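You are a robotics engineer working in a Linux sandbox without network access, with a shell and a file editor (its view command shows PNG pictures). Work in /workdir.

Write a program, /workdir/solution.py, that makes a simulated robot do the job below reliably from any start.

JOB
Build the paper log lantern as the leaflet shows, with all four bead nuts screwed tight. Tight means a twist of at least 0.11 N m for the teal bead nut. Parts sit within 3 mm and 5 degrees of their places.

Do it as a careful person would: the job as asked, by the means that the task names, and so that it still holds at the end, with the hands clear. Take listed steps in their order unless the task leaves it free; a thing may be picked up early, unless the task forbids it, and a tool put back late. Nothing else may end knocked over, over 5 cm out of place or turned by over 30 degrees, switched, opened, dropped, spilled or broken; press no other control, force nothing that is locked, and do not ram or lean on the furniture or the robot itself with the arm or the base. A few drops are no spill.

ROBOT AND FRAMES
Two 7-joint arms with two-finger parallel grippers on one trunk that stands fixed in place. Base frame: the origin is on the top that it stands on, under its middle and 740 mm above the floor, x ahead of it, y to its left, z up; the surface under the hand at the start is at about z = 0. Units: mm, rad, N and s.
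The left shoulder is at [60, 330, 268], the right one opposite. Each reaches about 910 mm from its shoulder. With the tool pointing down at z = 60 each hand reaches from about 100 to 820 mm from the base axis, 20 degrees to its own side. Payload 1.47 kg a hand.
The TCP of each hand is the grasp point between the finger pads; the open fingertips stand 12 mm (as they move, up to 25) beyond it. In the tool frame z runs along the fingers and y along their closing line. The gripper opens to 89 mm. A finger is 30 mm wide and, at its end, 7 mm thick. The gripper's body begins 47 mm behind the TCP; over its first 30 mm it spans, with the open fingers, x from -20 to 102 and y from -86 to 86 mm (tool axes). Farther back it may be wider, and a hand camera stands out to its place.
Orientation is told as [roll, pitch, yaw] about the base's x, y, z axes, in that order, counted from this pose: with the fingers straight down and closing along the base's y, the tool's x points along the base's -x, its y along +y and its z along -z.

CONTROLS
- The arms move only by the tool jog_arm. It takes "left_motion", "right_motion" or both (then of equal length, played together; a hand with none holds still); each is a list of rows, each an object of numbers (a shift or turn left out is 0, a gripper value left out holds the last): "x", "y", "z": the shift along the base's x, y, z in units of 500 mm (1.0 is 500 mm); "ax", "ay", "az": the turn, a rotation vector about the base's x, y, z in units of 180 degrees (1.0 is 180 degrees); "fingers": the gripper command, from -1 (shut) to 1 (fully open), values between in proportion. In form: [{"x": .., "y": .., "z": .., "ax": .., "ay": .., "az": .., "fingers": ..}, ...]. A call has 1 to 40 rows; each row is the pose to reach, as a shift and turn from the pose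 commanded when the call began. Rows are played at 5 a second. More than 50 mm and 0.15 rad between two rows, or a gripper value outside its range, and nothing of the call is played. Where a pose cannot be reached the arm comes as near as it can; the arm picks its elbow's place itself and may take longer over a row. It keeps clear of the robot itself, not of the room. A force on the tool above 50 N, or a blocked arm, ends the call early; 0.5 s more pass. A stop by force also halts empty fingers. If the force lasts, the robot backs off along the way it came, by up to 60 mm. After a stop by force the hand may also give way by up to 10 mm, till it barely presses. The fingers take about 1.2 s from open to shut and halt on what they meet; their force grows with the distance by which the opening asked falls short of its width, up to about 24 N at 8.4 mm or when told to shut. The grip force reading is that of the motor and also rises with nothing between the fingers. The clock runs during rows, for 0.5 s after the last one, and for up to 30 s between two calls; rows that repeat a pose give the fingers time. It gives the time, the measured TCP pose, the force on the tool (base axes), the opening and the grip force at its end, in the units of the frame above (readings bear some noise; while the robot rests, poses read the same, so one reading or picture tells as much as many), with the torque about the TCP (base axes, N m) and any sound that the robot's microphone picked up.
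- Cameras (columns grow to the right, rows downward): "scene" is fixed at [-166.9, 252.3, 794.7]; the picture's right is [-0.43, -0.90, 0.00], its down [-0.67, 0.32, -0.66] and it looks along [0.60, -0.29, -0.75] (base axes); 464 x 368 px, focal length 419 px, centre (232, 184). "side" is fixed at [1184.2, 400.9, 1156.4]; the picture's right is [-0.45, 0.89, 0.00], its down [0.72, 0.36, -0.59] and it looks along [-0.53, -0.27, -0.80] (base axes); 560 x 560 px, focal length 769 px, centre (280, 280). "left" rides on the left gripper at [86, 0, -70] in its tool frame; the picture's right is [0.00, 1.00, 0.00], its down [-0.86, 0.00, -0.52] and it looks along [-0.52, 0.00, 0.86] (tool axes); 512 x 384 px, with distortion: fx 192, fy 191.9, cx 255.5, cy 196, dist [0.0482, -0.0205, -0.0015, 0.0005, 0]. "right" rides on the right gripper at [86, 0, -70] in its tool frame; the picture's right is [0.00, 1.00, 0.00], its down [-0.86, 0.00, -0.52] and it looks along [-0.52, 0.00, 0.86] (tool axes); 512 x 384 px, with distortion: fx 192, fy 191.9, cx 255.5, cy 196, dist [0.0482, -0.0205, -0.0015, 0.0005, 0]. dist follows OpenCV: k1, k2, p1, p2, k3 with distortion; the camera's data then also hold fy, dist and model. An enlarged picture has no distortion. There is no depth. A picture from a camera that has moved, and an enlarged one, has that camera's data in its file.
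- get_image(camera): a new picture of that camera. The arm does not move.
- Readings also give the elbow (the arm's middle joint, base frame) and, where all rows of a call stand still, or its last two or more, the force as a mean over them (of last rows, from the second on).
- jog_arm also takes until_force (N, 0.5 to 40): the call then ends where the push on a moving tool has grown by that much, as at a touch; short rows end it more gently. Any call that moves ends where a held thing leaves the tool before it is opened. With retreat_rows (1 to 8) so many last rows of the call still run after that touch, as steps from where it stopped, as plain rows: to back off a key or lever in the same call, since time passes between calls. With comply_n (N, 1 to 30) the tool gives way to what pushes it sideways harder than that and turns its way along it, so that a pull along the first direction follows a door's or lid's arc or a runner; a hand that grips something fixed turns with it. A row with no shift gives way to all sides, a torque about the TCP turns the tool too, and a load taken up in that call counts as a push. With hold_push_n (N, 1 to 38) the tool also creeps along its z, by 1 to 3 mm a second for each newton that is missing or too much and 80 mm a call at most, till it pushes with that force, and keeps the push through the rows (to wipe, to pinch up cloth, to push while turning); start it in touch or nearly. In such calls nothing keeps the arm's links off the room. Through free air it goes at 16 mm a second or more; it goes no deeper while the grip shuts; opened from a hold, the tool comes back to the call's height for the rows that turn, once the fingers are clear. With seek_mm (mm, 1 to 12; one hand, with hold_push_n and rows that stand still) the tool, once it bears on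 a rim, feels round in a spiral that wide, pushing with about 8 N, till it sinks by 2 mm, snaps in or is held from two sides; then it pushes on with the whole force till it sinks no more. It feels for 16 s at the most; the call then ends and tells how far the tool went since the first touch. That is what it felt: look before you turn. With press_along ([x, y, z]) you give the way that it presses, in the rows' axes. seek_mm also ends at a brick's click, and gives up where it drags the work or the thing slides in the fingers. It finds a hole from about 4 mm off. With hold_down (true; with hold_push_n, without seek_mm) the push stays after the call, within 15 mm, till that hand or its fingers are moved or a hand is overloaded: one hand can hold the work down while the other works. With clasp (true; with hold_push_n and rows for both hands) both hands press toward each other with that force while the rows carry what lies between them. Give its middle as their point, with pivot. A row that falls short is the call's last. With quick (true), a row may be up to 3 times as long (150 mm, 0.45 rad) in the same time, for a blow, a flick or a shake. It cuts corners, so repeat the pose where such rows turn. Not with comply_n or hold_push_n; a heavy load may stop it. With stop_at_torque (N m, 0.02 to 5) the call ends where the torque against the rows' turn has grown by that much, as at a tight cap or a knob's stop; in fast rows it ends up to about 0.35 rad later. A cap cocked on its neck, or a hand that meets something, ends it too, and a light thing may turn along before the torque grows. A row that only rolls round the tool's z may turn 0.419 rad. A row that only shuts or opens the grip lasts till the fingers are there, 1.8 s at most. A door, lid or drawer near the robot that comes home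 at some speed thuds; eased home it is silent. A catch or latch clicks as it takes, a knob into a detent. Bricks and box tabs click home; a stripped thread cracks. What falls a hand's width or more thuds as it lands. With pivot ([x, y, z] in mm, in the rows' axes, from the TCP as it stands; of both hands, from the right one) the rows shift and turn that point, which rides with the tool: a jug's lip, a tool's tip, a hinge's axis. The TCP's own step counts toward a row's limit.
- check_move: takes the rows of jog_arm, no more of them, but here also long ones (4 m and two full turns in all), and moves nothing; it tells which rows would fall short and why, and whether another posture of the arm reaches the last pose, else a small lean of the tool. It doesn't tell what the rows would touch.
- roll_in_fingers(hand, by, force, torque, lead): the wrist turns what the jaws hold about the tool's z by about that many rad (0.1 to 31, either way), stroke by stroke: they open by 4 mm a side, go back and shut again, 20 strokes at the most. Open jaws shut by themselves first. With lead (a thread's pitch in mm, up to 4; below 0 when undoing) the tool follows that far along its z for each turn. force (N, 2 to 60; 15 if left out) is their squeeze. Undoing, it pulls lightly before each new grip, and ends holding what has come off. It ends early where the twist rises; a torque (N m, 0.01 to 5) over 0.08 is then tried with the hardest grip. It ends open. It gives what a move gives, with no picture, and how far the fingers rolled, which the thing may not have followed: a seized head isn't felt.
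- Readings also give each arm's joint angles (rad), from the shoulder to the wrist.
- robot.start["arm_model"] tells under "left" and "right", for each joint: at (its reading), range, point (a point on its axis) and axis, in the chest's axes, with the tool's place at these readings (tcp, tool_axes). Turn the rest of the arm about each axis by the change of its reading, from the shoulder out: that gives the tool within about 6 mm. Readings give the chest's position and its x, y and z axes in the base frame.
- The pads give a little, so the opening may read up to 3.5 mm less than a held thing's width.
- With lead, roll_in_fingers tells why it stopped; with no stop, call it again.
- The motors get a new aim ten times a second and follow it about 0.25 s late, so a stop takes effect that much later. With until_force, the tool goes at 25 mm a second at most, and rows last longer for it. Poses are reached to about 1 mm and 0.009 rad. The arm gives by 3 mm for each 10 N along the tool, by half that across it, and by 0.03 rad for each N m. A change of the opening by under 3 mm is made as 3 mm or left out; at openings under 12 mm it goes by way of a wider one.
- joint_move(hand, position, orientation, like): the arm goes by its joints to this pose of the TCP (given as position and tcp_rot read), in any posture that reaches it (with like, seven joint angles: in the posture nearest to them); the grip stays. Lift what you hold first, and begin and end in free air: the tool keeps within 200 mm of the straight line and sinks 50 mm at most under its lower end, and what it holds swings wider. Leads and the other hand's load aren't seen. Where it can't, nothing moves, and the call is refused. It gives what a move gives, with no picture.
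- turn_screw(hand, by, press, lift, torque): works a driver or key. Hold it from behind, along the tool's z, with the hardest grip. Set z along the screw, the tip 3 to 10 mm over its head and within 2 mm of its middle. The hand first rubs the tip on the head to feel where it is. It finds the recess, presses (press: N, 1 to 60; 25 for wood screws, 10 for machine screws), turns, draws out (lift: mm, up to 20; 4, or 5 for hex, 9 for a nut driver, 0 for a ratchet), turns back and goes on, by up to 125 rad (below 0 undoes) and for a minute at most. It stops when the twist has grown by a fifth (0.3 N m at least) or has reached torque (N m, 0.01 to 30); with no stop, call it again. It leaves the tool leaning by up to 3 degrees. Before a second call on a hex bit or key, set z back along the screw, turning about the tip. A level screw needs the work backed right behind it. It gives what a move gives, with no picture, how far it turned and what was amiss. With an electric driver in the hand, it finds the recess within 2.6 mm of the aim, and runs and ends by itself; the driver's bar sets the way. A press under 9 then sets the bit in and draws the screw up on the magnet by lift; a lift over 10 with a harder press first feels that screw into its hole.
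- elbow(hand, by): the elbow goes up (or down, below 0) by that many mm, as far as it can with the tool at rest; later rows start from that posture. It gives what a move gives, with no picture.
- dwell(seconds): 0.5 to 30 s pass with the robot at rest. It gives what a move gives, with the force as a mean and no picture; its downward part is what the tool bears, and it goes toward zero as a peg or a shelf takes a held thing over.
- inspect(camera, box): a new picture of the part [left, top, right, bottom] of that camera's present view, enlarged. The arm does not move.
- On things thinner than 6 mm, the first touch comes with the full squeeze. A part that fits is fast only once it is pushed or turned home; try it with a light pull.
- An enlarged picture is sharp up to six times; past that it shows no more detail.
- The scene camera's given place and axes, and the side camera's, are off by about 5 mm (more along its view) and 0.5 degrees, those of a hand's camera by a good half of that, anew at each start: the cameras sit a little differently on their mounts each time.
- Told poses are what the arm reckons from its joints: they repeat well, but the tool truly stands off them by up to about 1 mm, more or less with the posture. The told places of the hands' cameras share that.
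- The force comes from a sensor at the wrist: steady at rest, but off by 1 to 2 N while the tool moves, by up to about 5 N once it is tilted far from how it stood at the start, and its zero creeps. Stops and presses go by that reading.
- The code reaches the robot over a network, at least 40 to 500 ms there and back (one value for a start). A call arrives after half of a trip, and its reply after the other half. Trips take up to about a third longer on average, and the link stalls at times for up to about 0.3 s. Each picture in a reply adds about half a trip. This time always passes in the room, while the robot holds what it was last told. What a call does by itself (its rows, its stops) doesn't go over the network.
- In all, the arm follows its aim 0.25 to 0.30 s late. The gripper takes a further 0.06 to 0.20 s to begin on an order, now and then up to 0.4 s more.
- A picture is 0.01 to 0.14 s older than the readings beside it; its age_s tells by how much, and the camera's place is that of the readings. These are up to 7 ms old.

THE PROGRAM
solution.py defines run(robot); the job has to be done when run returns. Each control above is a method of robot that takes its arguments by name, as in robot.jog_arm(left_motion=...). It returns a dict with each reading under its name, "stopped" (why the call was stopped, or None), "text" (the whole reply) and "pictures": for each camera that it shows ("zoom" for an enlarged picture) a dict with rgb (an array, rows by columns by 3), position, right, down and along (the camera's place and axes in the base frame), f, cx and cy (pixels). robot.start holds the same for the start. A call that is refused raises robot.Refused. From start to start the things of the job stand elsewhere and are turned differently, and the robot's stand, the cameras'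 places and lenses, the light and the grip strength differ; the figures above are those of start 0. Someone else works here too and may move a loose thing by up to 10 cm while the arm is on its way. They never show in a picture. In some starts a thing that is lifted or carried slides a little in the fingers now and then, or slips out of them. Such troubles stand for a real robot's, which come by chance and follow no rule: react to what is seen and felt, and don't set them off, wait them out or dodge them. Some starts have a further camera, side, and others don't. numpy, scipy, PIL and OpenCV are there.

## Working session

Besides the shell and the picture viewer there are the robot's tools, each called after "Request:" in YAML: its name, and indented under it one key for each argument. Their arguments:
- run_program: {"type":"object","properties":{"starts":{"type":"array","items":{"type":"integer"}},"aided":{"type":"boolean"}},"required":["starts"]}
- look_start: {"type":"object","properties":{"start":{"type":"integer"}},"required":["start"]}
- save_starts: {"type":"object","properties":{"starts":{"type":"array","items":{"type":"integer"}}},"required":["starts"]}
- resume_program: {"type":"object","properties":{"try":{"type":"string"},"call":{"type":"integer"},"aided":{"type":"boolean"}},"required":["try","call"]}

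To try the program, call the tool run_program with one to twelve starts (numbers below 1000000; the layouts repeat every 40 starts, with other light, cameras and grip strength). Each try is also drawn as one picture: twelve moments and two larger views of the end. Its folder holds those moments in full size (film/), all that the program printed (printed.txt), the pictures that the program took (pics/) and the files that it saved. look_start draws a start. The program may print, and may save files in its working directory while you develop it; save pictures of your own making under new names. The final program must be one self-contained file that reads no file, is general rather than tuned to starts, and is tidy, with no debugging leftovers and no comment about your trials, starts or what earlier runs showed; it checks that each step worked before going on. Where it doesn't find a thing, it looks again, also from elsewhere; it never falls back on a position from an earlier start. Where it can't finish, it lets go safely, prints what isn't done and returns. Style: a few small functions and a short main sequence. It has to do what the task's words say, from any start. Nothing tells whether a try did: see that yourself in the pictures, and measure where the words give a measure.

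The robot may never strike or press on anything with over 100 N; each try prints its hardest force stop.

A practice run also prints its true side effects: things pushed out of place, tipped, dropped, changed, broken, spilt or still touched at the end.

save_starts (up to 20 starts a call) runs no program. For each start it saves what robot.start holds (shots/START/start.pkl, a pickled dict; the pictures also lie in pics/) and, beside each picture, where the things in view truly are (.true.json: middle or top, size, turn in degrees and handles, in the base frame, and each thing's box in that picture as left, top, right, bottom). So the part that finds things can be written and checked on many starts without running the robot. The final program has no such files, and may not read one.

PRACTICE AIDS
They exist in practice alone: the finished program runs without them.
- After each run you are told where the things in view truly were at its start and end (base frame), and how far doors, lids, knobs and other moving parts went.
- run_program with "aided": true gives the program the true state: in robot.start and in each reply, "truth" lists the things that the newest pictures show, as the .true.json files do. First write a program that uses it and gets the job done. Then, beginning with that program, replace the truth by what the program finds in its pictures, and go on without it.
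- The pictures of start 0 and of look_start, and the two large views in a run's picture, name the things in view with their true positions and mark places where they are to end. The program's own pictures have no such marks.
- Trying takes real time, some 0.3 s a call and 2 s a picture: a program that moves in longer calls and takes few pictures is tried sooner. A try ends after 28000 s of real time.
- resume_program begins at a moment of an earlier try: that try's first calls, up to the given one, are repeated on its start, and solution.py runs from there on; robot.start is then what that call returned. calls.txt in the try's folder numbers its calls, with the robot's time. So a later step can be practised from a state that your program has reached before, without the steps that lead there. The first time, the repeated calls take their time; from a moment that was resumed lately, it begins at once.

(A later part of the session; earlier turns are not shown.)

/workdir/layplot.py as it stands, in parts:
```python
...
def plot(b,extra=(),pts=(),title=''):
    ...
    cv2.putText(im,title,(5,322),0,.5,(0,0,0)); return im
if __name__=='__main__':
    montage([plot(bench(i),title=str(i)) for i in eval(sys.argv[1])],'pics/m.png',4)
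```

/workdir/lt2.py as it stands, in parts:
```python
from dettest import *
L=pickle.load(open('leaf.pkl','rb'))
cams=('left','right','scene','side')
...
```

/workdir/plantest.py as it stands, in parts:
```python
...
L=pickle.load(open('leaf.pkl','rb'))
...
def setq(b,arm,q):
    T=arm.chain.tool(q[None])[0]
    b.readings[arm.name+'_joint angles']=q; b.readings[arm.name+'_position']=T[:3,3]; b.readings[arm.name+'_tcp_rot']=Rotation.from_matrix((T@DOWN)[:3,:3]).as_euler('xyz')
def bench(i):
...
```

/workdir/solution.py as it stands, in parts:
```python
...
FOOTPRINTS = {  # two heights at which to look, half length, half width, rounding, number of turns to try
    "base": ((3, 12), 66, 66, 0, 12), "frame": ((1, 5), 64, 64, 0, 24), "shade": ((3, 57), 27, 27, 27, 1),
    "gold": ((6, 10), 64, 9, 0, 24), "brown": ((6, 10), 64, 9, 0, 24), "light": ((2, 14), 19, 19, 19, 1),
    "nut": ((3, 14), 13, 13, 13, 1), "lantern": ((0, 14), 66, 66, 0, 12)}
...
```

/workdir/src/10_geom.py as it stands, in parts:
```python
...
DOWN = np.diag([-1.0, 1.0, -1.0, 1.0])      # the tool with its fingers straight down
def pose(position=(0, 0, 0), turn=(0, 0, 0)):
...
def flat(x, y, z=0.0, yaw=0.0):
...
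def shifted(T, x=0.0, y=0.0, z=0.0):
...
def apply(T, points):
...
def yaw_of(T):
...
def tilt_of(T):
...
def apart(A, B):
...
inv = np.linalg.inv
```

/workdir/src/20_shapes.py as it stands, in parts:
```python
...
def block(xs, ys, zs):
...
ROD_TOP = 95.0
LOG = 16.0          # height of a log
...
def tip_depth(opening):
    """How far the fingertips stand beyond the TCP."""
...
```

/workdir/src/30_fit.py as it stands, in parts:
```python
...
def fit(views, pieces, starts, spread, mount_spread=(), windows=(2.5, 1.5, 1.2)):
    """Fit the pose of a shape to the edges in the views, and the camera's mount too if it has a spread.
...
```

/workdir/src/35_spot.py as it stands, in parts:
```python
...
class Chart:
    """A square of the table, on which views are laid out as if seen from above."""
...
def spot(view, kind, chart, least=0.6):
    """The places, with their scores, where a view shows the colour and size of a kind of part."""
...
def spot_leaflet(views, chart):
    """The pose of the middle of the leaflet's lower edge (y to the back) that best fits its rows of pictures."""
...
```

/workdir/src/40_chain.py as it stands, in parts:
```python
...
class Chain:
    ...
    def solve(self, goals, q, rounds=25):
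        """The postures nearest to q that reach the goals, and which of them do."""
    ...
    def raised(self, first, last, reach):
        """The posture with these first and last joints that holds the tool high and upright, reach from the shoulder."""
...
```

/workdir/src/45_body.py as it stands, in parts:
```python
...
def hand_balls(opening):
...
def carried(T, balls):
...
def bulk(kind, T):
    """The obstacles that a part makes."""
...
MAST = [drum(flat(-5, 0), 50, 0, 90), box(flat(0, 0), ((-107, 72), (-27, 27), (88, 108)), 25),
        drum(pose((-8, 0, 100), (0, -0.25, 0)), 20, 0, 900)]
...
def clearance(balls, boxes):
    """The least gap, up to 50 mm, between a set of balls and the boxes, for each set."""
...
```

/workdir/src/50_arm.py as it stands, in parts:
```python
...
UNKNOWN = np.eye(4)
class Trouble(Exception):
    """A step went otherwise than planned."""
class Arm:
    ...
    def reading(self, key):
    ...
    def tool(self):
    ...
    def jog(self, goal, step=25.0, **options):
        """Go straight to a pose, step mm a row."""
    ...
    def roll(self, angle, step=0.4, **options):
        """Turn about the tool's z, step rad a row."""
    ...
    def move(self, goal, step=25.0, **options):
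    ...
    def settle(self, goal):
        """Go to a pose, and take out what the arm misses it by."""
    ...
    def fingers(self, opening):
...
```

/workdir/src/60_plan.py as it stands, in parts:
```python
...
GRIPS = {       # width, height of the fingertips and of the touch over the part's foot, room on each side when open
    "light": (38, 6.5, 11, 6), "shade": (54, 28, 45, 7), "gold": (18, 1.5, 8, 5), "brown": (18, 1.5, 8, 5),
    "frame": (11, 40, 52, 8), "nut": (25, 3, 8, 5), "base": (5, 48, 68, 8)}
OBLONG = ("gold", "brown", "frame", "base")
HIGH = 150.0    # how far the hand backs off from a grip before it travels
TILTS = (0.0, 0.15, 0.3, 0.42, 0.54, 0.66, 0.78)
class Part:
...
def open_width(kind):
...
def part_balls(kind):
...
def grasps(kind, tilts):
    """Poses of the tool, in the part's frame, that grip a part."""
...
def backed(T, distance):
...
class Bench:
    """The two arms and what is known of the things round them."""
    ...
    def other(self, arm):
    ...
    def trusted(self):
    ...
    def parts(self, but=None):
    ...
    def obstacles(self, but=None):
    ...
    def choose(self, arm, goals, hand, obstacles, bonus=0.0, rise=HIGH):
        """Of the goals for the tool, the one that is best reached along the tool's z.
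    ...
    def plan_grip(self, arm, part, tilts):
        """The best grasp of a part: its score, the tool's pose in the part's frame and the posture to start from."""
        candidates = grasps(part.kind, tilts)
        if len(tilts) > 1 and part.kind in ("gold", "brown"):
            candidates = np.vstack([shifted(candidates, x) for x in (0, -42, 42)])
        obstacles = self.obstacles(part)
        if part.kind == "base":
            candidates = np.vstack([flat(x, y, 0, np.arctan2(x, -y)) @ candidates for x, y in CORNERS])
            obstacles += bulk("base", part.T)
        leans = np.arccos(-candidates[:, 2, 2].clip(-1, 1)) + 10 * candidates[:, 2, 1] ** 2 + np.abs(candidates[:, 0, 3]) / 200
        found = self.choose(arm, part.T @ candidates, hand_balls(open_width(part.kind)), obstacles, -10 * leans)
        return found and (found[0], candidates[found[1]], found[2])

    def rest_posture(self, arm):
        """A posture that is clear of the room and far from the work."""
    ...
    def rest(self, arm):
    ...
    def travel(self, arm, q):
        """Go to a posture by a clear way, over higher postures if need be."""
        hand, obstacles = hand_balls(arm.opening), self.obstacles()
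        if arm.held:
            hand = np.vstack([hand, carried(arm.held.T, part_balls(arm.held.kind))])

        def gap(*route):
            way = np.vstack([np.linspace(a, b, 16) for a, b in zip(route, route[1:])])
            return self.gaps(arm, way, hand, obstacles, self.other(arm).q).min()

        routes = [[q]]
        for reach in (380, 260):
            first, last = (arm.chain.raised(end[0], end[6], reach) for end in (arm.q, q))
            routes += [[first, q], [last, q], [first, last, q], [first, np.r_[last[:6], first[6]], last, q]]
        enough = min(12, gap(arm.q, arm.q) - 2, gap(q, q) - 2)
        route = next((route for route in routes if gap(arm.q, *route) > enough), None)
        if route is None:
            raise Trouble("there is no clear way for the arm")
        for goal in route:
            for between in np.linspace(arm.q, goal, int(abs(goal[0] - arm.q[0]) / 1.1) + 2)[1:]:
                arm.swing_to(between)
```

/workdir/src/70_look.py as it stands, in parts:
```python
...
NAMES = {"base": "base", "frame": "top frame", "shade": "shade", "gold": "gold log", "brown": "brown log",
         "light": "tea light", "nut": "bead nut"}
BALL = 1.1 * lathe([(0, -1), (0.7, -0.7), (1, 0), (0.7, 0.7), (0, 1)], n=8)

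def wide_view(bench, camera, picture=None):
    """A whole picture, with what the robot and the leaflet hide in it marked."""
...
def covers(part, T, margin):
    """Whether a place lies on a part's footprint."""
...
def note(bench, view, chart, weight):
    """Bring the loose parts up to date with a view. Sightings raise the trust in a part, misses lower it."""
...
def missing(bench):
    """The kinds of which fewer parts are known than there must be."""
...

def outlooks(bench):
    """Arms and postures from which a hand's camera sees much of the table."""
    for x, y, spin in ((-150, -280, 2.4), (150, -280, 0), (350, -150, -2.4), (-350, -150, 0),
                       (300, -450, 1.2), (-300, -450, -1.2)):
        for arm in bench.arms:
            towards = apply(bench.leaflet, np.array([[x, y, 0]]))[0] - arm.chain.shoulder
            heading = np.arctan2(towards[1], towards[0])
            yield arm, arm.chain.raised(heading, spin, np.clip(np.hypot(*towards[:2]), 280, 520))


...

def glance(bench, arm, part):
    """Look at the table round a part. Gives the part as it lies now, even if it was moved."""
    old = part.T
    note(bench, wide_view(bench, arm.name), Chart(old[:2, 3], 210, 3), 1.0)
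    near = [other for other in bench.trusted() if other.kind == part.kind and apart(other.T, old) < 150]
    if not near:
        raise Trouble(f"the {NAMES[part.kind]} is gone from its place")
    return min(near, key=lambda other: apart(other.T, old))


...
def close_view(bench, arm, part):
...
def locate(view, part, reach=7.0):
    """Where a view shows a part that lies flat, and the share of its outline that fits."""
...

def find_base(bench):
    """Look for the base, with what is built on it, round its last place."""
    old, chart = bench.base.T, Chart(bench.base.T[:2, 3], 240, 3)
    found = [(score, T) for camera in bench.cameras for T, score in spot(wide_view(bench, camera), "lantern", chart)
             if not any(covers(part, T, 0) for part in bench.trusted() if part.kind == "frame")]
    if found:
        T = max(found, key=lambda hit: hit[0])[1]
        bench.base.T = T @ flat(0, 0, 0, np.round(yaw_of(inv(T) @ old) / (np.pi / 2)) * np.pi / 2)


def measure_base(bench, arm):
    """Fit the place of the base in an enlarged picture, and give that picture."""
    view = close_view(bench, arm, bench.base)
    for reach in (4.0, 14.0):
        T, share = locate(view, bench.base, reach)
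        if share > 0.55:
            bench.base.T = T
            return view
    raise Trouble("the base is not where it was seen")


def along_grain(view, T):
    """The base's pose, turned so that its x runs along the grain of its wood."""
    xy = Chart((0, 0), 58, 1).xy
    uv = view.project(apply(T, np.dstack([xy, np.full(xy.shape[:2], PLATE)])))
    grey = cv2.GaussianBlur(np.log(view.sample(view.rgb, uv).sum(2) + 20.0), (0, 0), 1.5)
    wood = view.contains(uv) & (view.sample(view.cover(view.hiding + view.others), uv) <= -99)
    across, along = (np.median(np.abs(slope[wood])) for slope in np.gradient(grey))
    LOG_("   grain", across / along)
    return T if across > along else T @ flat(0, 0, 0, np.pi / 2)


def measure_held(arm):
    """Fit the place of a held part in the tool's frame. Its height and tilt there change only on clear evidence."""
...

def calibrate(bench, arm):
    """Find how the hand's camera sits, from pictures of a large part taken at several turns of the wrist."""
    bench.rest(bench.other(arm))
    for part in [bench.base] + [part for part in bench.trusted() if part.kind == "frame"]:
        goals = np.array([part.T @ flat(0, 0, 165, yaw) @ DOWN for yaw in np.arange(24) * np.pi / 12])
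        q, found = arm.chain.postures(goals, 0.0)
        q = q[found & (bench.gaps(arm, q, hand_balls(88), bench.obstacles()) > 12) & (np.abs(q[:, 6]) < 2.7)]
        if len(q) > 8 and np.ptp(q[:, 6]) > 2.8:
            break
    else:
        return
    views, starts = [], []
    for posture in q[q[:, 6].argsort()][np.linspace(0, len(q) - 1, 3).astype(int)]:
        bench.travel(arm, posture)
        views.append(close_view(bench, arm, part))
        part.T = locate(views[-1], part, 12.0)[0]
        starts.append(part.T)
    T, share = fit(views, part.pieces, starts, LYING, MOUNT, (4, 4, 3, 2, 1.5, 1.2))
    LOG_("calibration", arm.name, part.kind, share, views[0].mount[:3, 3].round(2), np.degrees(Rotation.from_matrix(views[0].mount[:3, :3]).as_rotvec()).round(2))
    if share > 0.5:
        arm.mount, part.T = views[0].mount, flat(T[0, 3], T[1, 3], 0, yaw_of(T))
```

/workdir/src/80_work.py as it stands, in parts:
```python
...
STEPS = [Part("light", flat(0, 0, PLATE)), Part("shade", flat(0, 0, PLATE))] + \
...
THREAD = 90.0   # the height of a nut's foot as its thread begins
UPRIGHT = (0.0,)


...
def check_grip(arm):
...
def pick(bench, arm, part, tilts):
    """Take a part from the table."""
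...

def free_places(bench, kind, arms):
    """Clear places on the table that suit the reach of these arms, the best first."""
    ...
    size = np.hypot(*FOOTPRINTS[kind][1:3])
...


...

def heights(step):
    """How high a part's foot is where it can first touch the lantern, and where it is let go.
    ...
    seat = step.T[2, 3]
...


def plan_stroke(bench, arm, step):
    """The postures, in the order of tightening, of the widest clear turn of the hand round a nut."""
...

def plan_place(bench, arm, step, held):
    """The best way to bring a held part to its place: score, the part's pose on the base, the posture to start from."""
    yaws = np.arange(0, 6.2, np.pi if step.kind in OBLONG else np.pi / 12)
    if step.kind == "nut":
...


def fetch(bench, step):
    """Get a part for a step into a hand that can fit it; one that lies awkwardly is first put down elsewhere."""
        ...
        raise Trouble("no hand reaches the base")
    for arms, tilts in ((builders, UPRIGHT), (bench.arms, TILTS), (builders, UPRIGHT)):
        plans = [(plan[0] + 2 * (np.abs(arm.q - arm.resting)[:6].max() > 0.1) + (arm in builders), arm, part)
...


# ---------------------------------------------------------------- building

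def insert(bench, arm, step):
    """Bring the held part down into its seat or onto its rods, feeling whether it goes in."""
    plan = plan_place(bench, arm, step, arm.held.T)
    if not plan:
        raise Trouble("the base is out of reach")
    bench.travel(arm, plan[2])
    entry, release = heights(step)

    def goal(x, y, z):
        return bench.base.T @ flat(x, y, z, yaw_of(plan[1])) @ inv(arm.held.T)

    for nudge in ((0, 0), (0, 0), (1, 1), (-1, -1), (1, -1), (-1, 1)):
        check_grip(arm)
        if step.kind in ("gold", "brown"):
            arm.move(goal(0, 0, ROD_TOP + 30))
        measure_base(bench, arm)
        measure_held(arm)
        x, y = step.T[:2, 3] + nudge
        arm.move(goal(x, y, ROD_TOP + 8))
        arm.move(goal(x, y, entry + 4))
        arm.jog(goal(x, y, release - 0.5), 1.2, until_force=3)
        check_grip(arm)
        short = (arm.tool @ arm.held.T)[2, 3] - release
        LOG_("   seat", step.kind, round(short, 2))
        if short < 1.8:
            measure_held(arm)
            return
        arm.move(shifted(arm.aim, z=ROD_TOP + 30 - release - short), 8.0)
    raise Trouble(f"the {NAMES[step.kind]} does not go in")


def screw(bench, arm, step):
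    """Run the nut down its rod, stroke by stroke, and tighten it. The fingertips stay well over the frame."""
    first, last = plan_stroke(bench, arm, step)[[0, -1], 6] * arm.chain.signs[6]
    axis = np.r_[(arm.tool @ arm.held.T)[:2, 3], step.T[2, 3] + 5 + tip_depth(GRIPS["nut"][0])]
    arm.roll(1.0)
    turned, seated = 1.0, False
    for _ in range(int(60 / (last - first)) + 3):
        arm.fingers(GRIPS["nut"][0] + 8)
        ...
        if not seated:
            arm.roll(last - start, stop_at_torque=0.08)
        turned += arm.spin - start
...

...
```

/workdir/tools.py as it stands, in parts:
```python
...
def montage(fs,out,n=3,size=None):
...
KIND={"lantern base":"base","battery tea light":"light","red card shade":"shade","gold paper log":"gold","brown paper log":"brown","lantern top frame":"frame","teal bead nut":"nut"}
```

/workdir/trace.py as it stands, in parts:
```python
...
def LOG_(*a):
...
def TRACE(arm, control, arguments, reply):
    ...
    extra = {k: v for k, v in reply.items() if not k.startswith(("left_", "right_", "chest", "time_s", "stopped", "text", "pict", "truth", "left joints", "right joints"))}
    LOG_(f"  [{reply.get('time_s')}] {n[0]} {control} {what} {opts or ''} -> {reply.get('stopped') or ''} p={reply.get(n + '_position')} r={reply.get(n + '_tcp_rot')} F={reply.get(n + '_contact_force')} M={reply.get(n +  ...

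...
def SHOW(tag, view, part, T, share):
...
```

```bash
cd /workdir && python - <<'EOF'
p='src/80_work.py'; s=open(p).read()
a=s.index('def free_places'); b=s.index('def heights')
s=s[:a]+'''def distances(places, arm):
    return np.linalg.norm(places[..., :2] - arm.chain.shoulder[:2], axis=-1)


def free_places(bench, arm, taker):
    """Clear places for a held part, ahead of the mast and in easy reach of both arms; the best first."""
    kind = arm.held.kind
    places = apply(bench.leaflet, block(np.arange(-450, 451, 25), np.arange(-530, -70, 25), [0]))
    others = MAST + [obstacle for part in bench.parts() for obstacle in bulk(part.kind, part.T)]
    balls = np.c_[places + (0, 0, 8), np.full(len(places), np.hypot(*FOOTPRINTS[kind][1:3]))]
    room = clearance(balls[:, None], others)
    usable = (room > (-25 if kind in OBLONG else 10)) & (places[:, 0] > (220 if kind == "base" else 130))
    for each in bench.arms:
        usable &= distances(places, each) > (CRAMPED + 20 if kind == "base" else 180)
    strain = sum(np.maximum(0, np.abs(distances(places, each) - 450) - 110) for each in {arm, taker})
    scores = np.minimum(room, 30) - 0.2 * strain - 0.02 * np.linalg.norm(places - arm.tool[:3, 3], axis=1)
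    return places[usable][np.argsort(-scores[usable])[:60]]


def plan_rest_place(bench, arm, takers):
    """A place for the held part, from which one of the takers can lift it with an upright hand; and a posture over it."""
    kind = arm.held.kind
    load = np.vstack([hand_balls(open_width(kind)), carried(arm.held.T, part_balls(kind) + (0, 0, 12, 10))])
    for taker in takers:
        for x, y, _ in free_places(bench, arm, taker):
            places = np.array([flat(x, y, 0, yaw) for yaw in np.arange(12) * np.pi / 6])
            plan = bench.choose(arm, places @ inv(arm.held.T), load, bench.obstacles())
            if plan and (kind == "base" or bench.plan_grip(taker, Part(kind, places[plan[1]]), UPRIGHT)):
                return Part(kind, places[plan[1]]), plan[2]
    raise Trouble(f"there is no place to put the {NAMES[kind]} down")


def set_down(bench, arm, takers):
    part, q = plan_rest_place(bench, arm, takers)
    bench.travel(arm, q)
    check_grip(arm)
    goal = part.T @ inv(arm.held.T)
    arm.move(backed(goal, 40), 10.0, until_force=6)
    arm.jog(goal, 2.5, until_force=4)
    arm.fingers(open_width(part.kind))
    arm.held, part.trust = None, 1.0
    bench.loose.append(part)
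    arm.move(backed(arm.aim, HIGH), 15.0)


'''+s[b:]
s=s.replace('''UPRIGHT = (0.0,)
''','''CRAMPED = 260.0     # nearer to a shoulder than this, neither arm can work on the base
UPRIGHT = (0.0,)
''')
s=s.replace('''def plan_place(bench, arm, step, held):
    """The best way to bring a held part to its place: score, the part's pose on the base, the posture to start from."""
''','''def plan_place(bench, arm, step):
    """The best way to bring a part to its place: score, the part's pose on the base, the posture to start from."""
    held = arm.held.T if arm.held else inv(grasps(step.kind, UPRIGHT)[0])
''')
a=s.index('def fetch'); b=s.index('    for arms, tilts in ((builders')
s=s[:a]+'''def able_arms(bench, step):
    arms = [arm for arm in bench.arms if plan_place(bench, arm, step)]
    if not arms:
        raise Trouble("no hand reaches the base")
    return arms


def fetch(bench, step):
    """Get a part for a step into a hand that can fit it; one that lies awkwardly is first put down elsewhere."""
    builders = able_arms(bench, step)
'''+s[b:]
s=s[:s.index('# ---------------------------------------------------------------- building')]
open(p,'w').write(s.rstrip()+'\n')
open('src/85_build.py','w').write('''

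# ---------------------------------------------------------------- building

def hover(bench, arm, step):
    """Bring a hand over the place of a step. Gives the turn that the part is to have on the base."""
    plan = plan_place(bench, arm, step)
    if not plan:
        raise Trouble("the base is out of reach")
    bench.rest(bench.other(arm))
    bench.travel(arm, plan[2])
    return yaw_of(plan[1])


def overlook(bench, arm, step):
    """Measure the base from where the hand's camera sees the rods past the fingers and their load."""
    if step.kind != "nut":
        over = bench.base.T[:3, 3] - 45 * (step.kind == "frame" and bool(arm.held)) * arm.aim[:3, 0]
        arm.jog(shifted(arm.aim, *(over - arm.aim[:3, 3])[:2]))
    return measure_base(bench, arm)


def height_of_load(arm):
    check_grip(arm)
    return (arm.tool @ arm.held.T)[2, 3]


def insert(bench, arm, step):
    """Bring the held part down into its seat or onto its rods, feeling for the way in if it bears on a rim."""
    yaw, (entry, release) = hover(bench, arm, step), heights(step)

    def goal(z):
        return bench.base.T @ flat(*step.T[:2, 3] + OFFSET, z, yaw) @ inv(arm.held.T)

    for _ in range(4):
        check_grip(arm)
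        overlook(bench, arm, step)
        measure_held(arm)
        arm.move(goal(ROD_TOP + 30))
        arm.move(goal(ROD_TOP + 10), 10.0, until_force=6)
        arm.settle(goal(entry + 4))
        arm.jog(goal(release - 0.5), 1.2, until_force=4)
        LOG_("   seat", step.kind, round(height_of_load(arm) - release, 2))
        if height_of_load(arm) > release + 1.8:
            arm.jog(arm.aim, hold_push_n=4, seek_mm=3)
            LOG_("   seek", step.kind, round(height_of_load(arm) - release, 2), [l for l in arm.readings["text"].split("\\n") if not l.startswith(("left", "right", "chest"))])
            if release + 1.8 < height_of_load(arm) < entry - 1.5:
                arm.jog(shifted(arm.aim, z=release - height_of_load(arm)), 1.2, until_force=6)
        if height_of_load(arm) < release + 1.8:
            return
        arm.move(shifted(arm.aim, z=ROD_TOP + 30 - height_of_load(arm)), 8.0)
    raise Trouble(f"the {NAMES[step.kind]} does not go in")


def tighten(arm):
    """Turn a seated nut on in short steps till the twist is well over the one asked for."""
    twists = [0.0]
    while len(twists) < 9 and np.mean(twists[-2:]) < 0.19:
        arm.roll(0.12, 0.05)
        twists.append(arm.reading("moment")[2])
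    LOG_("   twists", np.round(twists, 2).tolist())
    return np.mean(twists[-2:]) >= 0.19 or np.mean(twists[-4:]) >= 0.14


def screw(bench, arm, step, nut):
    """Run a nut down its rod, stroke by stroke, and tighten it. The fingertips stay well over the frame."""
    first, last = plan_stroke(bench, arm, step)[[0, -1], 6] * arm.chain.signs[6]
    axis = np.r_[nut[:2, 3], step.T[2, 3] + 5 + tip_depth(GRIPS["nut"][0])]
    arm.roll(1.0)
    seated = False
    for _ in range(int(60 / (last - first)) + 3):
        arm.fingers(GRIPS["nut"][0] + 8)
        arm.held = None
        arm.move(flat(*axis, yaw_of(arm.aim @ DOWN)) @ DOWN, 10.0)
        arm.roll(first - arm.spin)
        arm.fingers(0)
        if not grips(arm, "nut"):
            break
        arm.jog(shifted(arm.aim, z=-2.5 if seated else -1))
        if seated and tighten(arm):
            return
        if not seated:
            arm.roll(last - arm.spin, stop_at_torque=0.08)
        seated = not seated and bool(arm.readings["stopped"])
        LOG_("   turned", arm.spin - first, seated)
    raise Trouble("the bead nut does not come tight")


def let_go(arm, kind):
    arm.fingers(GRIPS[kind][0] + 8)
    arm.held = None
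    arm.move(shifted(arm.aim, z=195 - arm.aim[2, 3]), 10.0)


def sighting(bench, arm, step, rises=(0,)):
    """Where the hand's camera shows the part of a step in its place, or so much higher; None if it does not."""
    overlook(bench, arm, step)
    fits = []
    for rise in rises:
        part = Part(step.kind, shifted(bench.base.T @ step.T, z=rise))
        T, share = locate(close_view(bench, arm, part), part, 2.0)
        LOG_("   CONFIRM", step.kind, rise, round(share, 2), round(apart(T, part.T), 1))
        fits += [(share, T)] * int(share > 0.45 and apart(T, part.T) < 2.5)
    return max(fits, key=lambda fit: fit[0])[1] if fits else None


def press_home(bench, arm, step):
    """Feel for a log's top with shut fingers, which frees one that hangs on the rods. Tells whether it is down."""
    top = bench.base.T @ flat(*step.T[:2, 3] * 1.05, step.T[2, 3] + LOG + tip_depth(0))
    goal = flat(*top[:3, 3], yaw_of(arm.aim @ DOWN)) @ DOWN
    arm.fingers(0)
    arm.move(shifted(goal, z=arm.aim[2, 3] - goal[2, 3]))
    arm.jog(shifted(goal, z=-6), 4.0, until_force=10)
    high = arm.tool[2, 3] - goal[2, 3]
    LOG_("   pressed", high)
    arm.move(shifted(arm.aim, z=195 - arm.aim[2, 3]), 10.0)
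    return abs(high) < 3.5


def record(bench, arm, step):
    """Count a step as done. From then on its part belongs to the base."""
    bench.built.append(step)
    if step.kind == "light":
        bench.base.T = along_grain(close_view(bench, arm, bench.base), bench.base.T)
    if step.kind == "frame":
        bench.base.pieces = bench.base.pieces + [apply(step.T, piece) for piece in step.pieces]


def add_part(bench, step):
    """Do one step of the leaflet. A part that is missed on the table may be in its place already."""
    place = None
    if step.kind in missing(bench):
        survey(bench)
    if step.kind in missing(bench):
        arm = able_arms(bench, step)[0]
        arm.fingers(open_width(step.kind))
        hover(bench, arm, step)
        place = sighting(bench, arm, step, (0, 3, 6) if step.kind == "nut" else (0,))
    if place is None:
        arm = fetch(bench, step)
        insert(bench, arm, step)
        place = arm.tool @ arm.held.T
    if step.kind == "nut":
        screw(bench, arm, step, place)
    let_go(arm, step.kind)
    if sighting(bench, arm, step) is None and not (step.kind in LOGS and press_home(bench, arm, step)):
        raise Trouble(f"the {NAMES[step.kind]} does not sit in its place")
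    record(bench, arm, step)


# ---------------------------------------------------------------- getting ready, and going on after a trouble

def find_room(bench):
    """Find the leaflet, which tells how the table and the walls stand, and from that where the arms can wait."""
    views = [wide_view(bench, camera, picture) for camera, picture in bench.robot.start["pictures"].items()]
    bench.leaflet, score = spot_leaflet(views, Chart((350, 0), 700, 8))
    LOG_("leaflet", score)
    for view in views:
        note(bench, view, whole_table(bench), 0.5)
    for arm in bench.arms:
        arm.resting = bench.rest_posture(arm)


def loose_base(bench):
    if missing(bench):
        survey(bench)
    bases = [part for part in bench.trusted() if part.kind == "base"]
    if not bases:
        raise Trouble("the base is nowhere to be seen")
    return max(bases, key=lambda part: part.trust)


def prepare(bench):
    """Find the parts, calibrate the hands' cameras and, if the base has no room round it, carry it off by a rod."""
    base = loose_base(bench)
    for arm in bench.arms:
        if arm.mount is UNKNOWN:
            calibrate(bench, arm, base)
    if min(distances(base.T[:3, 3], arm) for arm in bench.arms) < CRAMPED:
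        plans = [(plan[0], arm) for arm in bench.arms for plan in [bench.plan_grip(arm, base, TILTS)] if plan]
        if plans:
            arm = max(plans, key=lambda plan: plan[0])[1]
            pick(bench, arm, base, TILTS)
            set_down(bench, arm, bench.arms)
    bench.base = loose_base(bench)
    bench.loose = [part for part in bench.loose if part.kind != "base"]


def recover(bench):
    """Lift the hands, find the base again if it has moved, and put down what the hands still hold."""
    for arm in bench.arms:
        if arm.held and not grips(arm, arm.held.kind):
            arm.held = None
        if not arm.held and arm.reading("finger_force") > 4:
            arm.fingers(arm.opening + 8)
        if arm.aim[2, 3] < 170:
            arm.jog(backed(arm.aim, 185 - arm.aim[2, 3]), 10.0)
    if bench.base and not bench.base.trust:
        find_base(bench)
    for arm in bench.arms:
        if arm.held:
            set_down(bench, arm, [arm, bench.other(arm)])


def withdraw(bench):
    for arm in bench.arms:
        bench.rest(arm)


def attempt(bench, task, *arguments, after_trouble=False):
    """Try a task till it works, a few times at most. Tells whether it did."""
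    for _ in range(6):
        try:
            if after_trouble:
                recover(bench)
            task(bench, *arguments)
            return True
        except Trouble as trouble:
            print("trouble:", trouble)
            LOG_("TROUBLE", trouble)
            after_trouble = True
    return False


def run(robot):
    bench = Bench(robot)
    find_room(bench)
    done = attempt(bench, prepare) and all(attempt(bench, add_part, step) for step in STEPS)
    attempt(bench, withdraw, after_trouble=not done)
    print("the lantern is built" if done else "not done: " + ", ".join(NAMES[s.kind] for s in STEPS[len(bench.built):]))
''')
p='src/60_plan.py'; s=open(p).read()
s=s.replace('OBLONG = ("gold", "brown", "frame", "base")','LOGS = ("gold", "brown")\nOBLONG = LOGS + ("frame", "base")')
s=s.replace('part.kind in ("gold", "brown")','part.kind in LOGS')
s=s.replace('''        route = next((route for route in routes if gap(arm.q, *route) > enough), None)
        if route is None:
''','''        route = max(routes, key=lambda route: min(enough, gap(arm.q, *route)))
        if gap(arm.q, *route) < min(enough, 0):
''')
open(p,'w').write(s)
p='src/70_look.py'; s=open(p).read()
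a=s.index('def outlooks'); b=s.index('def glance')
s=s[:a]+'''def whole_table(bench):
    return Chart(apply(bench.leaflet, np.array([[0, -260, 0]]))[0], 600, 4)


def look_out(bench, arm, place, spin):
    """Hold a hand high over a place, or towards it. Tells whether there was a way."""
    x, y = place[:2] - arm.chain.shoulder[:2]
    try:
        bench.rest(bench.other(arm))
        bench.travel(arm, arm.chain.raised(np.arctan2(y, x), spin, np.clip(np.hypot(x, y), 280, 520)))
    except Trouble:
        return False
    return True


def survey(bench):
    """Look over the table, from more and more places, till every part is known."""
    for arm in bench.arms:
        bench.rest(arm)
    for camera in bench.cameras:
        note(bench, wide_view(bench, camera), whole_table(bench), 0.5)
    for outlooks in OUTLOOKS:
        for arm in bench.arms:
            for x, y, spin in outlooks:
                if missing(bench) and look_out(bench, arm, (bench.leaflet @ flat(x, y))[:3, 3], spin):
                    note(bench, wide_view(bench, arm.name), whole_table(bench), 0.7)


'''+s[b:]
s=s.replace('''BALL = 1.1''','''OUTLOOKS = (((-150, -280, 2.4), (150, -280, 0)),     # in the leaflet's frame, each with a turn of the wrist
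            ((350, -150, -2.4), (300, -450, 1.2), (-300, -450, -1.2), (-350, -150, 0)))
BALL = 1.1''')
a=s.index('def find_base'); b=s.index('def along_grain')
s=s[:a]+'''def find_base(bench):
    """Look from above for the base, with what is built on it, round its last place."""
    old, chart = bench.base.T, Chart(bench.base.T[:2, 3], 240, 3)
    for arm in sorted(bench.arms, key=lambda arm: apart(arm.tool, old)):
        for spin in (0.0, 2.4, -2.4):
            hits = spot(wide_view(bench, arm.name), "lantern", chart, 0.5) if look_out(bench, arm, old[:3, 3], spin) else []
            for T, _ in hits:
                if not any(covers(part, T, 0) for part in bench.trusted() if part.kind == "frame"):
                    bench.base.T = T @ flat(0, 0, 0, np.round(yaw_of(inv(T) @ old) / (np.pi / 2)) * np.pi / 2)
                    bench.base.trust = 1.0
                    return
    raise Trouble("the base is nowhere to be seen")


def measure_base(bench, arm):
    """Fit the place of the base in an enlarged picture."""
    view = close_view(bench, arm, bench.base)
    for reach in (4.0, 14.0):
        T, share = locate(view, bench.base, reach)
        if share > 0.55:
            bench.base.T = T
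            return
    bench.base.trust = 0.0
    raise Trouble("the base is not where it was seen")


'''+s[b:]
s=s.replace('def calibrate(bench, arm):','def calibrate(bench, arm, base):').replace('for part in [bench.base] + [part','for part in [base] + [part')
open(p,'w').write(s)
EOF
echo "OFFSET = np.zeros(2)" >> trace.py
cat > sim.py <<'EOF'
from tools import *; from dbg import *
import time,sys
g=src(); L=pickle.load(open('leaf.pkl','rb'))
log=[]
g.update(LOG_=lambda *a: log.append(a) if a[0] in('FETCH','TROUBLE') else None, TRACE=lambda *a:None, SHOW=lambda *a:None, OFFSET=np.zeros(2))
g.update(glance=lambda b,a,p:p, measure=lambda *a:None, measure_base=lambda *a:None, measure_held=lambda *a:None, calibrate=lambda *a:None,
  grips=lambda *a:True, tighten=lambda a:True, along_grain=lambda v,T:T, close_view=lambda *a:None, locate=lambda v,p,r=0:(p.T,1.), survey=lambda b:None, print=lambda *a:None)
globals().update({k:v for k,v in g.items() if k not in('print','__builtins__')})
class Fake:
    class Refused(Exception): pass
    def __init__(s,start): s.start=start; s.calls=0; s.worst=(99,); s.r={}
    def put(s,arm,q,check=True):
        T=arm.chain.tool(q[None])[0]; n=arm.name
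        return {n+'_joint angles':q,n+'_position':T[:3,3],n+'_tcp_rot':Rotation.from_matrix((T@DOWN)[:3,:3]).as_euler('xyz'),'stopped':None,'text':''}
    def joint_move(s,hand,like,**k):
        s.calls+=1; return s.put(s.b.arms[hand=='right'],np.array(like))
    def jog_arm(s,left_motion=None,right_motion=None,**k):
        s.calls+=1
        arm=s.b.arms[left_motion is None]; rows=left_motion or right_motion; q=arm.q[None]; T0=arm.tool; out={}
        for r in rows[::4]+rows[-1:]:
            T=pose(T0[:3,3]+500*np.array([r[c] for c in 'xyz']),np.pi*np.array([r['a'+c] for c in 'xyz'])); T[:3,:3]=T[:3,:3]@T0[:3,:3]
            q2,ok=arm.chain.solve(T[None],q,12)
            if not ok[0] or arm.chain.room(q2)[0]<-0.05: log.append(('IKFAIL',arm.name,T[:3,3].round(),q2.round(1))); break
            q=q2
        if 'fingers' in rows[0]: out[arm.name+'_grip_width']=max((rows[0]['fingers']+1)*44.35,0)
        out.update(s.put(arm,q[0]))
        if 'stop_at_torque' in k: out['stopped']='torque'
        return out
def simulate(i,jitter=0):
    s,th=load(i); f=Fake(s); b=f.b=Bench(f); b.leaflet=L[i]; log.clear(); rng=np.random.default_rng(i+jitter)
    for t in th:
        p=Part(KIND[t['name']],flat(*t['centre'][:2],0,np.radians(t['yaw']))); b.loose.append(p); p.trust=1
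    for a in b.arms: a.resting=b.rest_posture(a); b.readings.update(f.put(a,a.q)); a.aim=a.tool
    miss=missing(b); n=len(th)
    steps=[x for k,x in enumerate(STEPS)]
    g['missing']=lambda b:[]
    old=[p for p in b.loose if p.kind=='base'][0].T
    attempt(b,withdraw); ok=attempt(b,prepare)
    for st in STEPS:
        if not ok: break
        if not any(p.kind==st.kind for p in b.loose): b.built.append(st); continue
        ok=attempt(b,add_part,st)
    return b,ok,old,miss
if __name__=='__main__':
  for i in eval(sys.argv[1]):
    t0=time.time(); b,ok,old,miss=simulate(i)
    seq=''.join((a[2][0].upper() if a[4]>1 else a[2][0]) for a in log if a[0]=='FETCH')
    print(i,'OK' if ok else 'FAIL at %d'%len(b.built),seq,'base',old[:2,3].round(),b.base and apart(old,b.base.T)>5 and b.base.T[:2,3].round(),miss,b.robot.calls,round(time.time()-t0),sorted({str(a[1:]) for a in log if a[0]!='FETCH'})[:4],flush=True)
EOF
sleep 100; cat leafscores.txt | sed 's/np.float64//g' | cut -c1-150 | head -12; python sim.py '[3,2]'
```

```text
0 [([466.0, -268.0], 180, (6.8)), ([466.0, -260.0], 180, (5.0)), ([466.0, -260.0], 180, (2.3))] 5.2
1 [([522.0, 204.0], -90, (8.8)), ([522.0, 204.0], -90, (6.8)), ([530.0, 196.0], -90, (4.8))] 4.9
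2 [([506.0, -52.0], -45, (6.3)), ([506.0, -52.0], -45, (7.2)), ([498.0, -52.0], -45, (4.5))] 4.7
3 [([418.0, -244.0], 180, (5.2)), ([410.0, -236.0], -175, (3.1)), ([426.0, -244.0], 180, (2.0))] 4.3
4 [([426.0, -228.0], -175, (5.2)), ([434.0, -244.0], -175, (5.4)), ([426.0, -236.0], -175, (3.7))] 5.2
5 [([514.0, 44.0], -140, (7.2)), ([506.0, 36.0], -135, (5.3)), ([514.0, 36.0], -135, (3.9))] 4.9
6 [([530.0, -252.0], 180, (9.1)), ([522.0, -252.0], 180, (6.6)), ([522.0, -252.0], 180, (4.4))] 5.0
7 [([498.0, 52.0], -135, (7.6)), ([498.0, 52.0], -135, (5.3)), ([498.0, 52.0], -135, (4.3))] 5.1
8 [([562.0, -116.0], -90, (7.1)), ([562.0, -116.0], -90, (6.8)), ([570.0, -116.0], -90, (5.0))] 5.1
9 [([506.0, 36.0], -130, (6.8)), ([506.0, 36.0], -130, (4.7)), ([506.0, 52.0], -135, (4.3))] 5.1
10 [([442.0, -260.0], 180, (7.8)), ([434.0, -268.0], 180, (5.0)), ([442.0, -268.0], 180, (3.1))] 5.2
11 [([514.0, -92.0], -90, (7.0)), ([514.0, -92.0], -90, (6.2)), ([522.0, -92.0], -90, (4.7))] 3.7
3 OK llllllrRrrrrrlll base [450.  28.] False [] 321 33 []
2 FAIL at 0  base [ 291. -268.] None [] 10 12 ["(Trouble('there is no place to put the base down'),)"]
```

```bash
cd /workdir && cat > sim2.py <<'EOF'
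from sim import *
import layplot
ims=[]
for i in eval(sys.argv[1]):
    s,th=load(i); f=Fake(s); b=f.b=Bench(f); b.leaflet=L[i]; log.clear()
    for t in th:
        p=Part(KIND[t['name']],flat(*t['centre'][:2],0,np.radians(t['yaw']))); b.loose.append(p); p.trust=1
    for a in b.arms: a.resting=b.rest_posture(a); b.readings.update(f.put(a,a.resting)); a.aim=a.tool
    base=[p for p in b.loose if p.kind=='base'][0]; out=[]; ex=[]; pts=[]
    for a in b.arms:
        pl=b.plan_grip(a,base,TILTS)
        o=[a.name,round(distances(base.T[:3,3],a)),pl and (round(pl[0],1),round(np.degrees(tilt_of(pl[1]))))]
        if pl:
            b.loose.remove(base); a.held=Part('base',inv(pl[1]))
            pts+=list(free_places(b,a,a))
            try:
                part,q=plan_rest_place(b,a,b.arms); ex.append(part); o.append([round(distances(part.T[:3,3],x)) for x in b.arms])
            except Trouble: o.append('NO PLACE')
            a.held=None; b.loose.append(base)
        out.append(o)
    print(i,out,flush=True); ims.append(layplot.plot(b,ex,pts,str(i)))
montage(ims,'pics/m.png',4)
EOF
python sim2.py '[1,2,7,18,21,23,26,33,37,38]'; awk '{print $5,$9,$13}' leafscores.txt | head -0; python - <<'EOF'
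import re,numpy as np
R=np.array([[float(x) for x in re.findall(r'-?\d+\.?\d*',l.replace('np.float64',''))] for l in open('/workdir/leafscores.txt')])
print(R.shape); 
for k in (1,2): print(np.sort(R[:,4+4*k])[:8], np.sort(np.hypot(R[:,1+4*k]-R[:,1],R[:,2+4*k]-R[:,2]))[-6:].round(), np.sort(np.abs((R[:,3+4*k]-R[:,3]+180)%360-180))[-6:])
EOF
```

```text
1 [['left', 203, (np.float64(5.6), 0), [501, 1056]], ['right', 625, (np.float64(8.2), 0), [641, 294]]]
2 [['left', 641, (np.float64(8.2), 0), 'NO PLACE'], ['right', 239, (np.float64(6.7), 0), [763, 502]]]
7 [['left', 184, (np.float64(5.3), 0), [594, 1028]], ['right', 740, (np.float64(1.1), 31), [282, 772]]]
18 [['left', 219, (np.float64(6.2), 0), [546, 1129]], ['right', 602, (np.float64(8.2), 0), [452, 291]]]
21 [['left', 180, (np.float64(5.2), 0), [530, 1091]], ['right', 625, (np.float64(8.3), 0), 'NO PLACE']]
23 [['left', 179, (np.float64(5.2), 0), [413, 339]], ['right', 616, (np.float64(8.3), 0), [673, 439]]]
26 [['left', 245, (np.float64(6.9), 0), [382, 1015]], ['right', 491, (np.float64(8.2), 0), [659, 362]]]
33 [['left', 174, (np.float64(5.1), 0), [440, 1033]], ['right', 685, (np.float64(6.8), 9), 'NO PLACE']]
37 [['left', 237, (np.float64(6.6), 0), [665, 295]], ['right', 626, (np.float64(8.3), 0), [688, 345]]]
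38 [['left', 643, (np.float64(8.2), 0), [654, 287]], ['right', 246, (np.float64(6.9), 0), [654, 287]]]
(40, 14)
[3.1 4.2 4.7 4.8 4.9 5.  5.  5.1] [11. 11. 11. 11. 16. 18.] [0. 5. 5. 5. 5. 5.]
[2.  2.3 2.7 2.7 2.8 2.8 2.8 2.9] [ 8. 11. 11. 11. 16. 18.] [0. 0. 5. 5. 5. 5.]
```

View /workdir/pics/m.png

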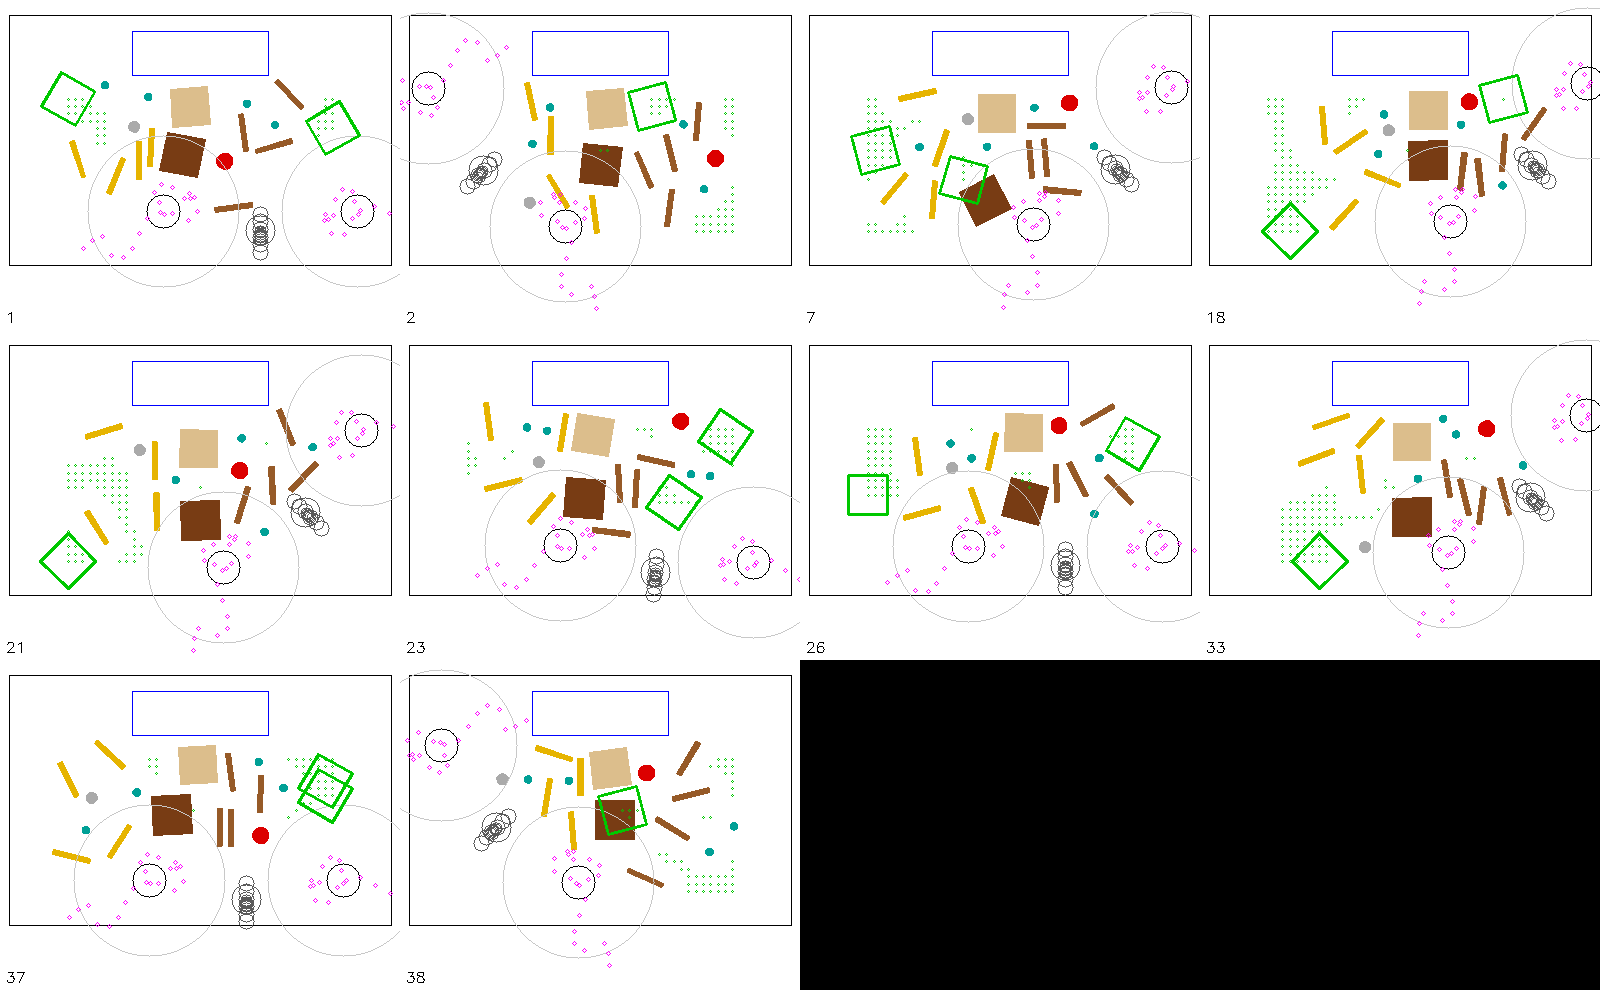

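```bash
cd /workdir && python - <<'EOF'
p='src/85_build.py'; s=open(p).read()
a=s.index('    if min(distances(base.T'); b=s.index('    bench.base = loose_base(bench)')
s=s[:a]+'''    arms = sorted(bench.arms, key=lambda arm: distances(base.T[:3, 3], arm))
    carriers = [arm for arm in arms if bench.plan_grip(arm, base, TILTS)]
    if distances(base.T[:3, 3], arms[0]) < CRAMPED and carriers:
        pick(bench, carriers[0], base, TILTS)
        set_down(bench, carriers[0], arms)
'''+s[b:]
open(p,'w').write(s)
p='src/80_work.py'; s=open(p).read()
s=s.replace('scores = np.minimum(room, 30) - 0.2','scores = np.minimum(room, 45) - 0.2')
open(p,'w').write(s)
EOF
export OMP_NUM_THREADS=1 OPENBLAS_NUM_THREADS=1
python sim.py '[1,2,7,18,21,23,26,33,37,38,5,8,9,11,31]' > simA.txt 2>&1 &
python sim.py '[14,32,36,24,30,35,39,22,0,4,6,10,13,15,16]' > simB.txt 2>&1; wait; cat simA.txt simB.txt | cut -c1-420
```

```text
Still running in the background as job /tmp/bash_jobs.1000/7b870d280807 (pid 4105).
```

```bash
cd /workdir && cat simA.txt simB.txt | cut -c1-420
```

```text
1 OK lllLlllLlLllRllllll base [252. 265.] [442. 654.] [] 392 109 []
2 OK LrrrrrrLrLrrrrrrrr base [ 291. -268.] [ 414. -710.] [] 378 78 []
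7 FAIL at 0  base [234. 389.] None [] 1 12 ["(Trouble('there is no clear way for the arm'),)"]
18 FAIL at 0  base [259. 238.] None [] 2 13 ["(Trouble('there is no clear way for the arm'),)"]
21 FAIL at 0  base [230. 272.] None [] 2 13 ["(Trouble('there is no clear way for the arm'),)"]
23 OK llLrlrrLrRrrRrllrLrl base [226. 263.] [ 481. -221.] [] 426 146 ["('left', array([ 500., -233.,  190.]), array([[ 0.9,  1.2,  0. ,  0.3, -0. ,  1.7, -2.8]]))"]
26 OK llllllLlRllllllll base [211. 137.] [283. 645.] [] 371 67 []
33 FAIL at 0  base [234. 333.] None [] 2 13 ["(Trouble('there is no clear way for the arm'),)"]
37 FAIL at 13 llLrllrLrRrrrrrrll base [284. 254.] [ 349. -294.] [] 393 94 ["('left', array([ 413., -277.,  185.]), array([[ 1.1,  1.1, -0.1,  0.5,  0.1,  1.5,  2.2]]))", "('left', array([ 413., -277.,  185.]), array([[ 1.1,  1.1, -0.2,  0.5,  0.2,  1.5,  2.2]]))", "('left', array([ 413., -277.,  195.]), array([[ 1.1,  1.1, -0.1,  0.4,  0.1,  1.6,  2.2]]))", "('left', array([ 413., -277.,  195.]), array([[ 1.1,  1.1, 
38 OK rrrrrrrLrrRrrrrrr base [ 298. -267.] [ 409. -721.] [] 362 68 []
5 FAIL at 0 llllll base [303. 203.] False [] 2 11 ["(Trouble('there is no clear way for the arm'),)"]
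8 OK lrrrrlllLlRrrrrrr base [ 272. -150.] False [] 338 62 []
9 FAIL at 0 llllll base [321. 268.] False [] 2 13 ["(Trouble('there is no clear way for the arm'),)"]
11 OK lllllrrRrLlRrrrlLlRl base [ 222. -121.] False [] 384 112 []
31 OK lrrrllrRrrLllllrLl base [184. -29.] False [] 365 98 []
14 FAIL at 14 lllLlllRrRrrllllrr base [519. 106.] False [] 354 65 ["('right', array([567., 152., 195.]), array([[ 0.7,  1. ,  0. ,  0.5, -0. ,  1.6, -2.2]]))", "(Trouble('no hand reaches a bead nut'),)", "(Trouble('the hand did not get to its place (None)'),)"]
32 OK llrRlllLlLlLlRrrrlll base [517. 168.] False [] 382 130 []
36 OK rlllllrLlrLlllrrr base [458. 125.] False [] 350 60 []
24 OK rlllllLlRrrllllLlLl base [499. 119.] False [] 364 68 []
30 OK RrllrrrrRrrRrllllLl base [469.  18.] False [] 360 67 []
35 OK rlllllLlLlrrrrrlRr base [463.  41.] False [] 354 62 []
39 OK rrrrrllRrRrrrllLlRr base [436.  52.] False [] 365 86 []
22 OK rrrrrllLlrRrrrllLl base [468.  46.] False [] 352 65 []
0 OK rrrrrrlLlllllllr base [436.  95.] False [] 320 46 []
4 OK RrllrrrLlLlllllllr base [439.  31.] False [] 353 63 []
6 OK RrLllllllrrrrrrlLl base [477.  58.] False [] 348 55 []
10 OK rlllllRrLllrrrrrl base [460.  74.] False [] 345 55 []
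13 OK rllllllrrRrrrrRrRr base [384. 100.] False [] 347 88 []
15 OK RrrrlllLlRrrLlllrrr base [413.  94.] False [] 365 78 []
```

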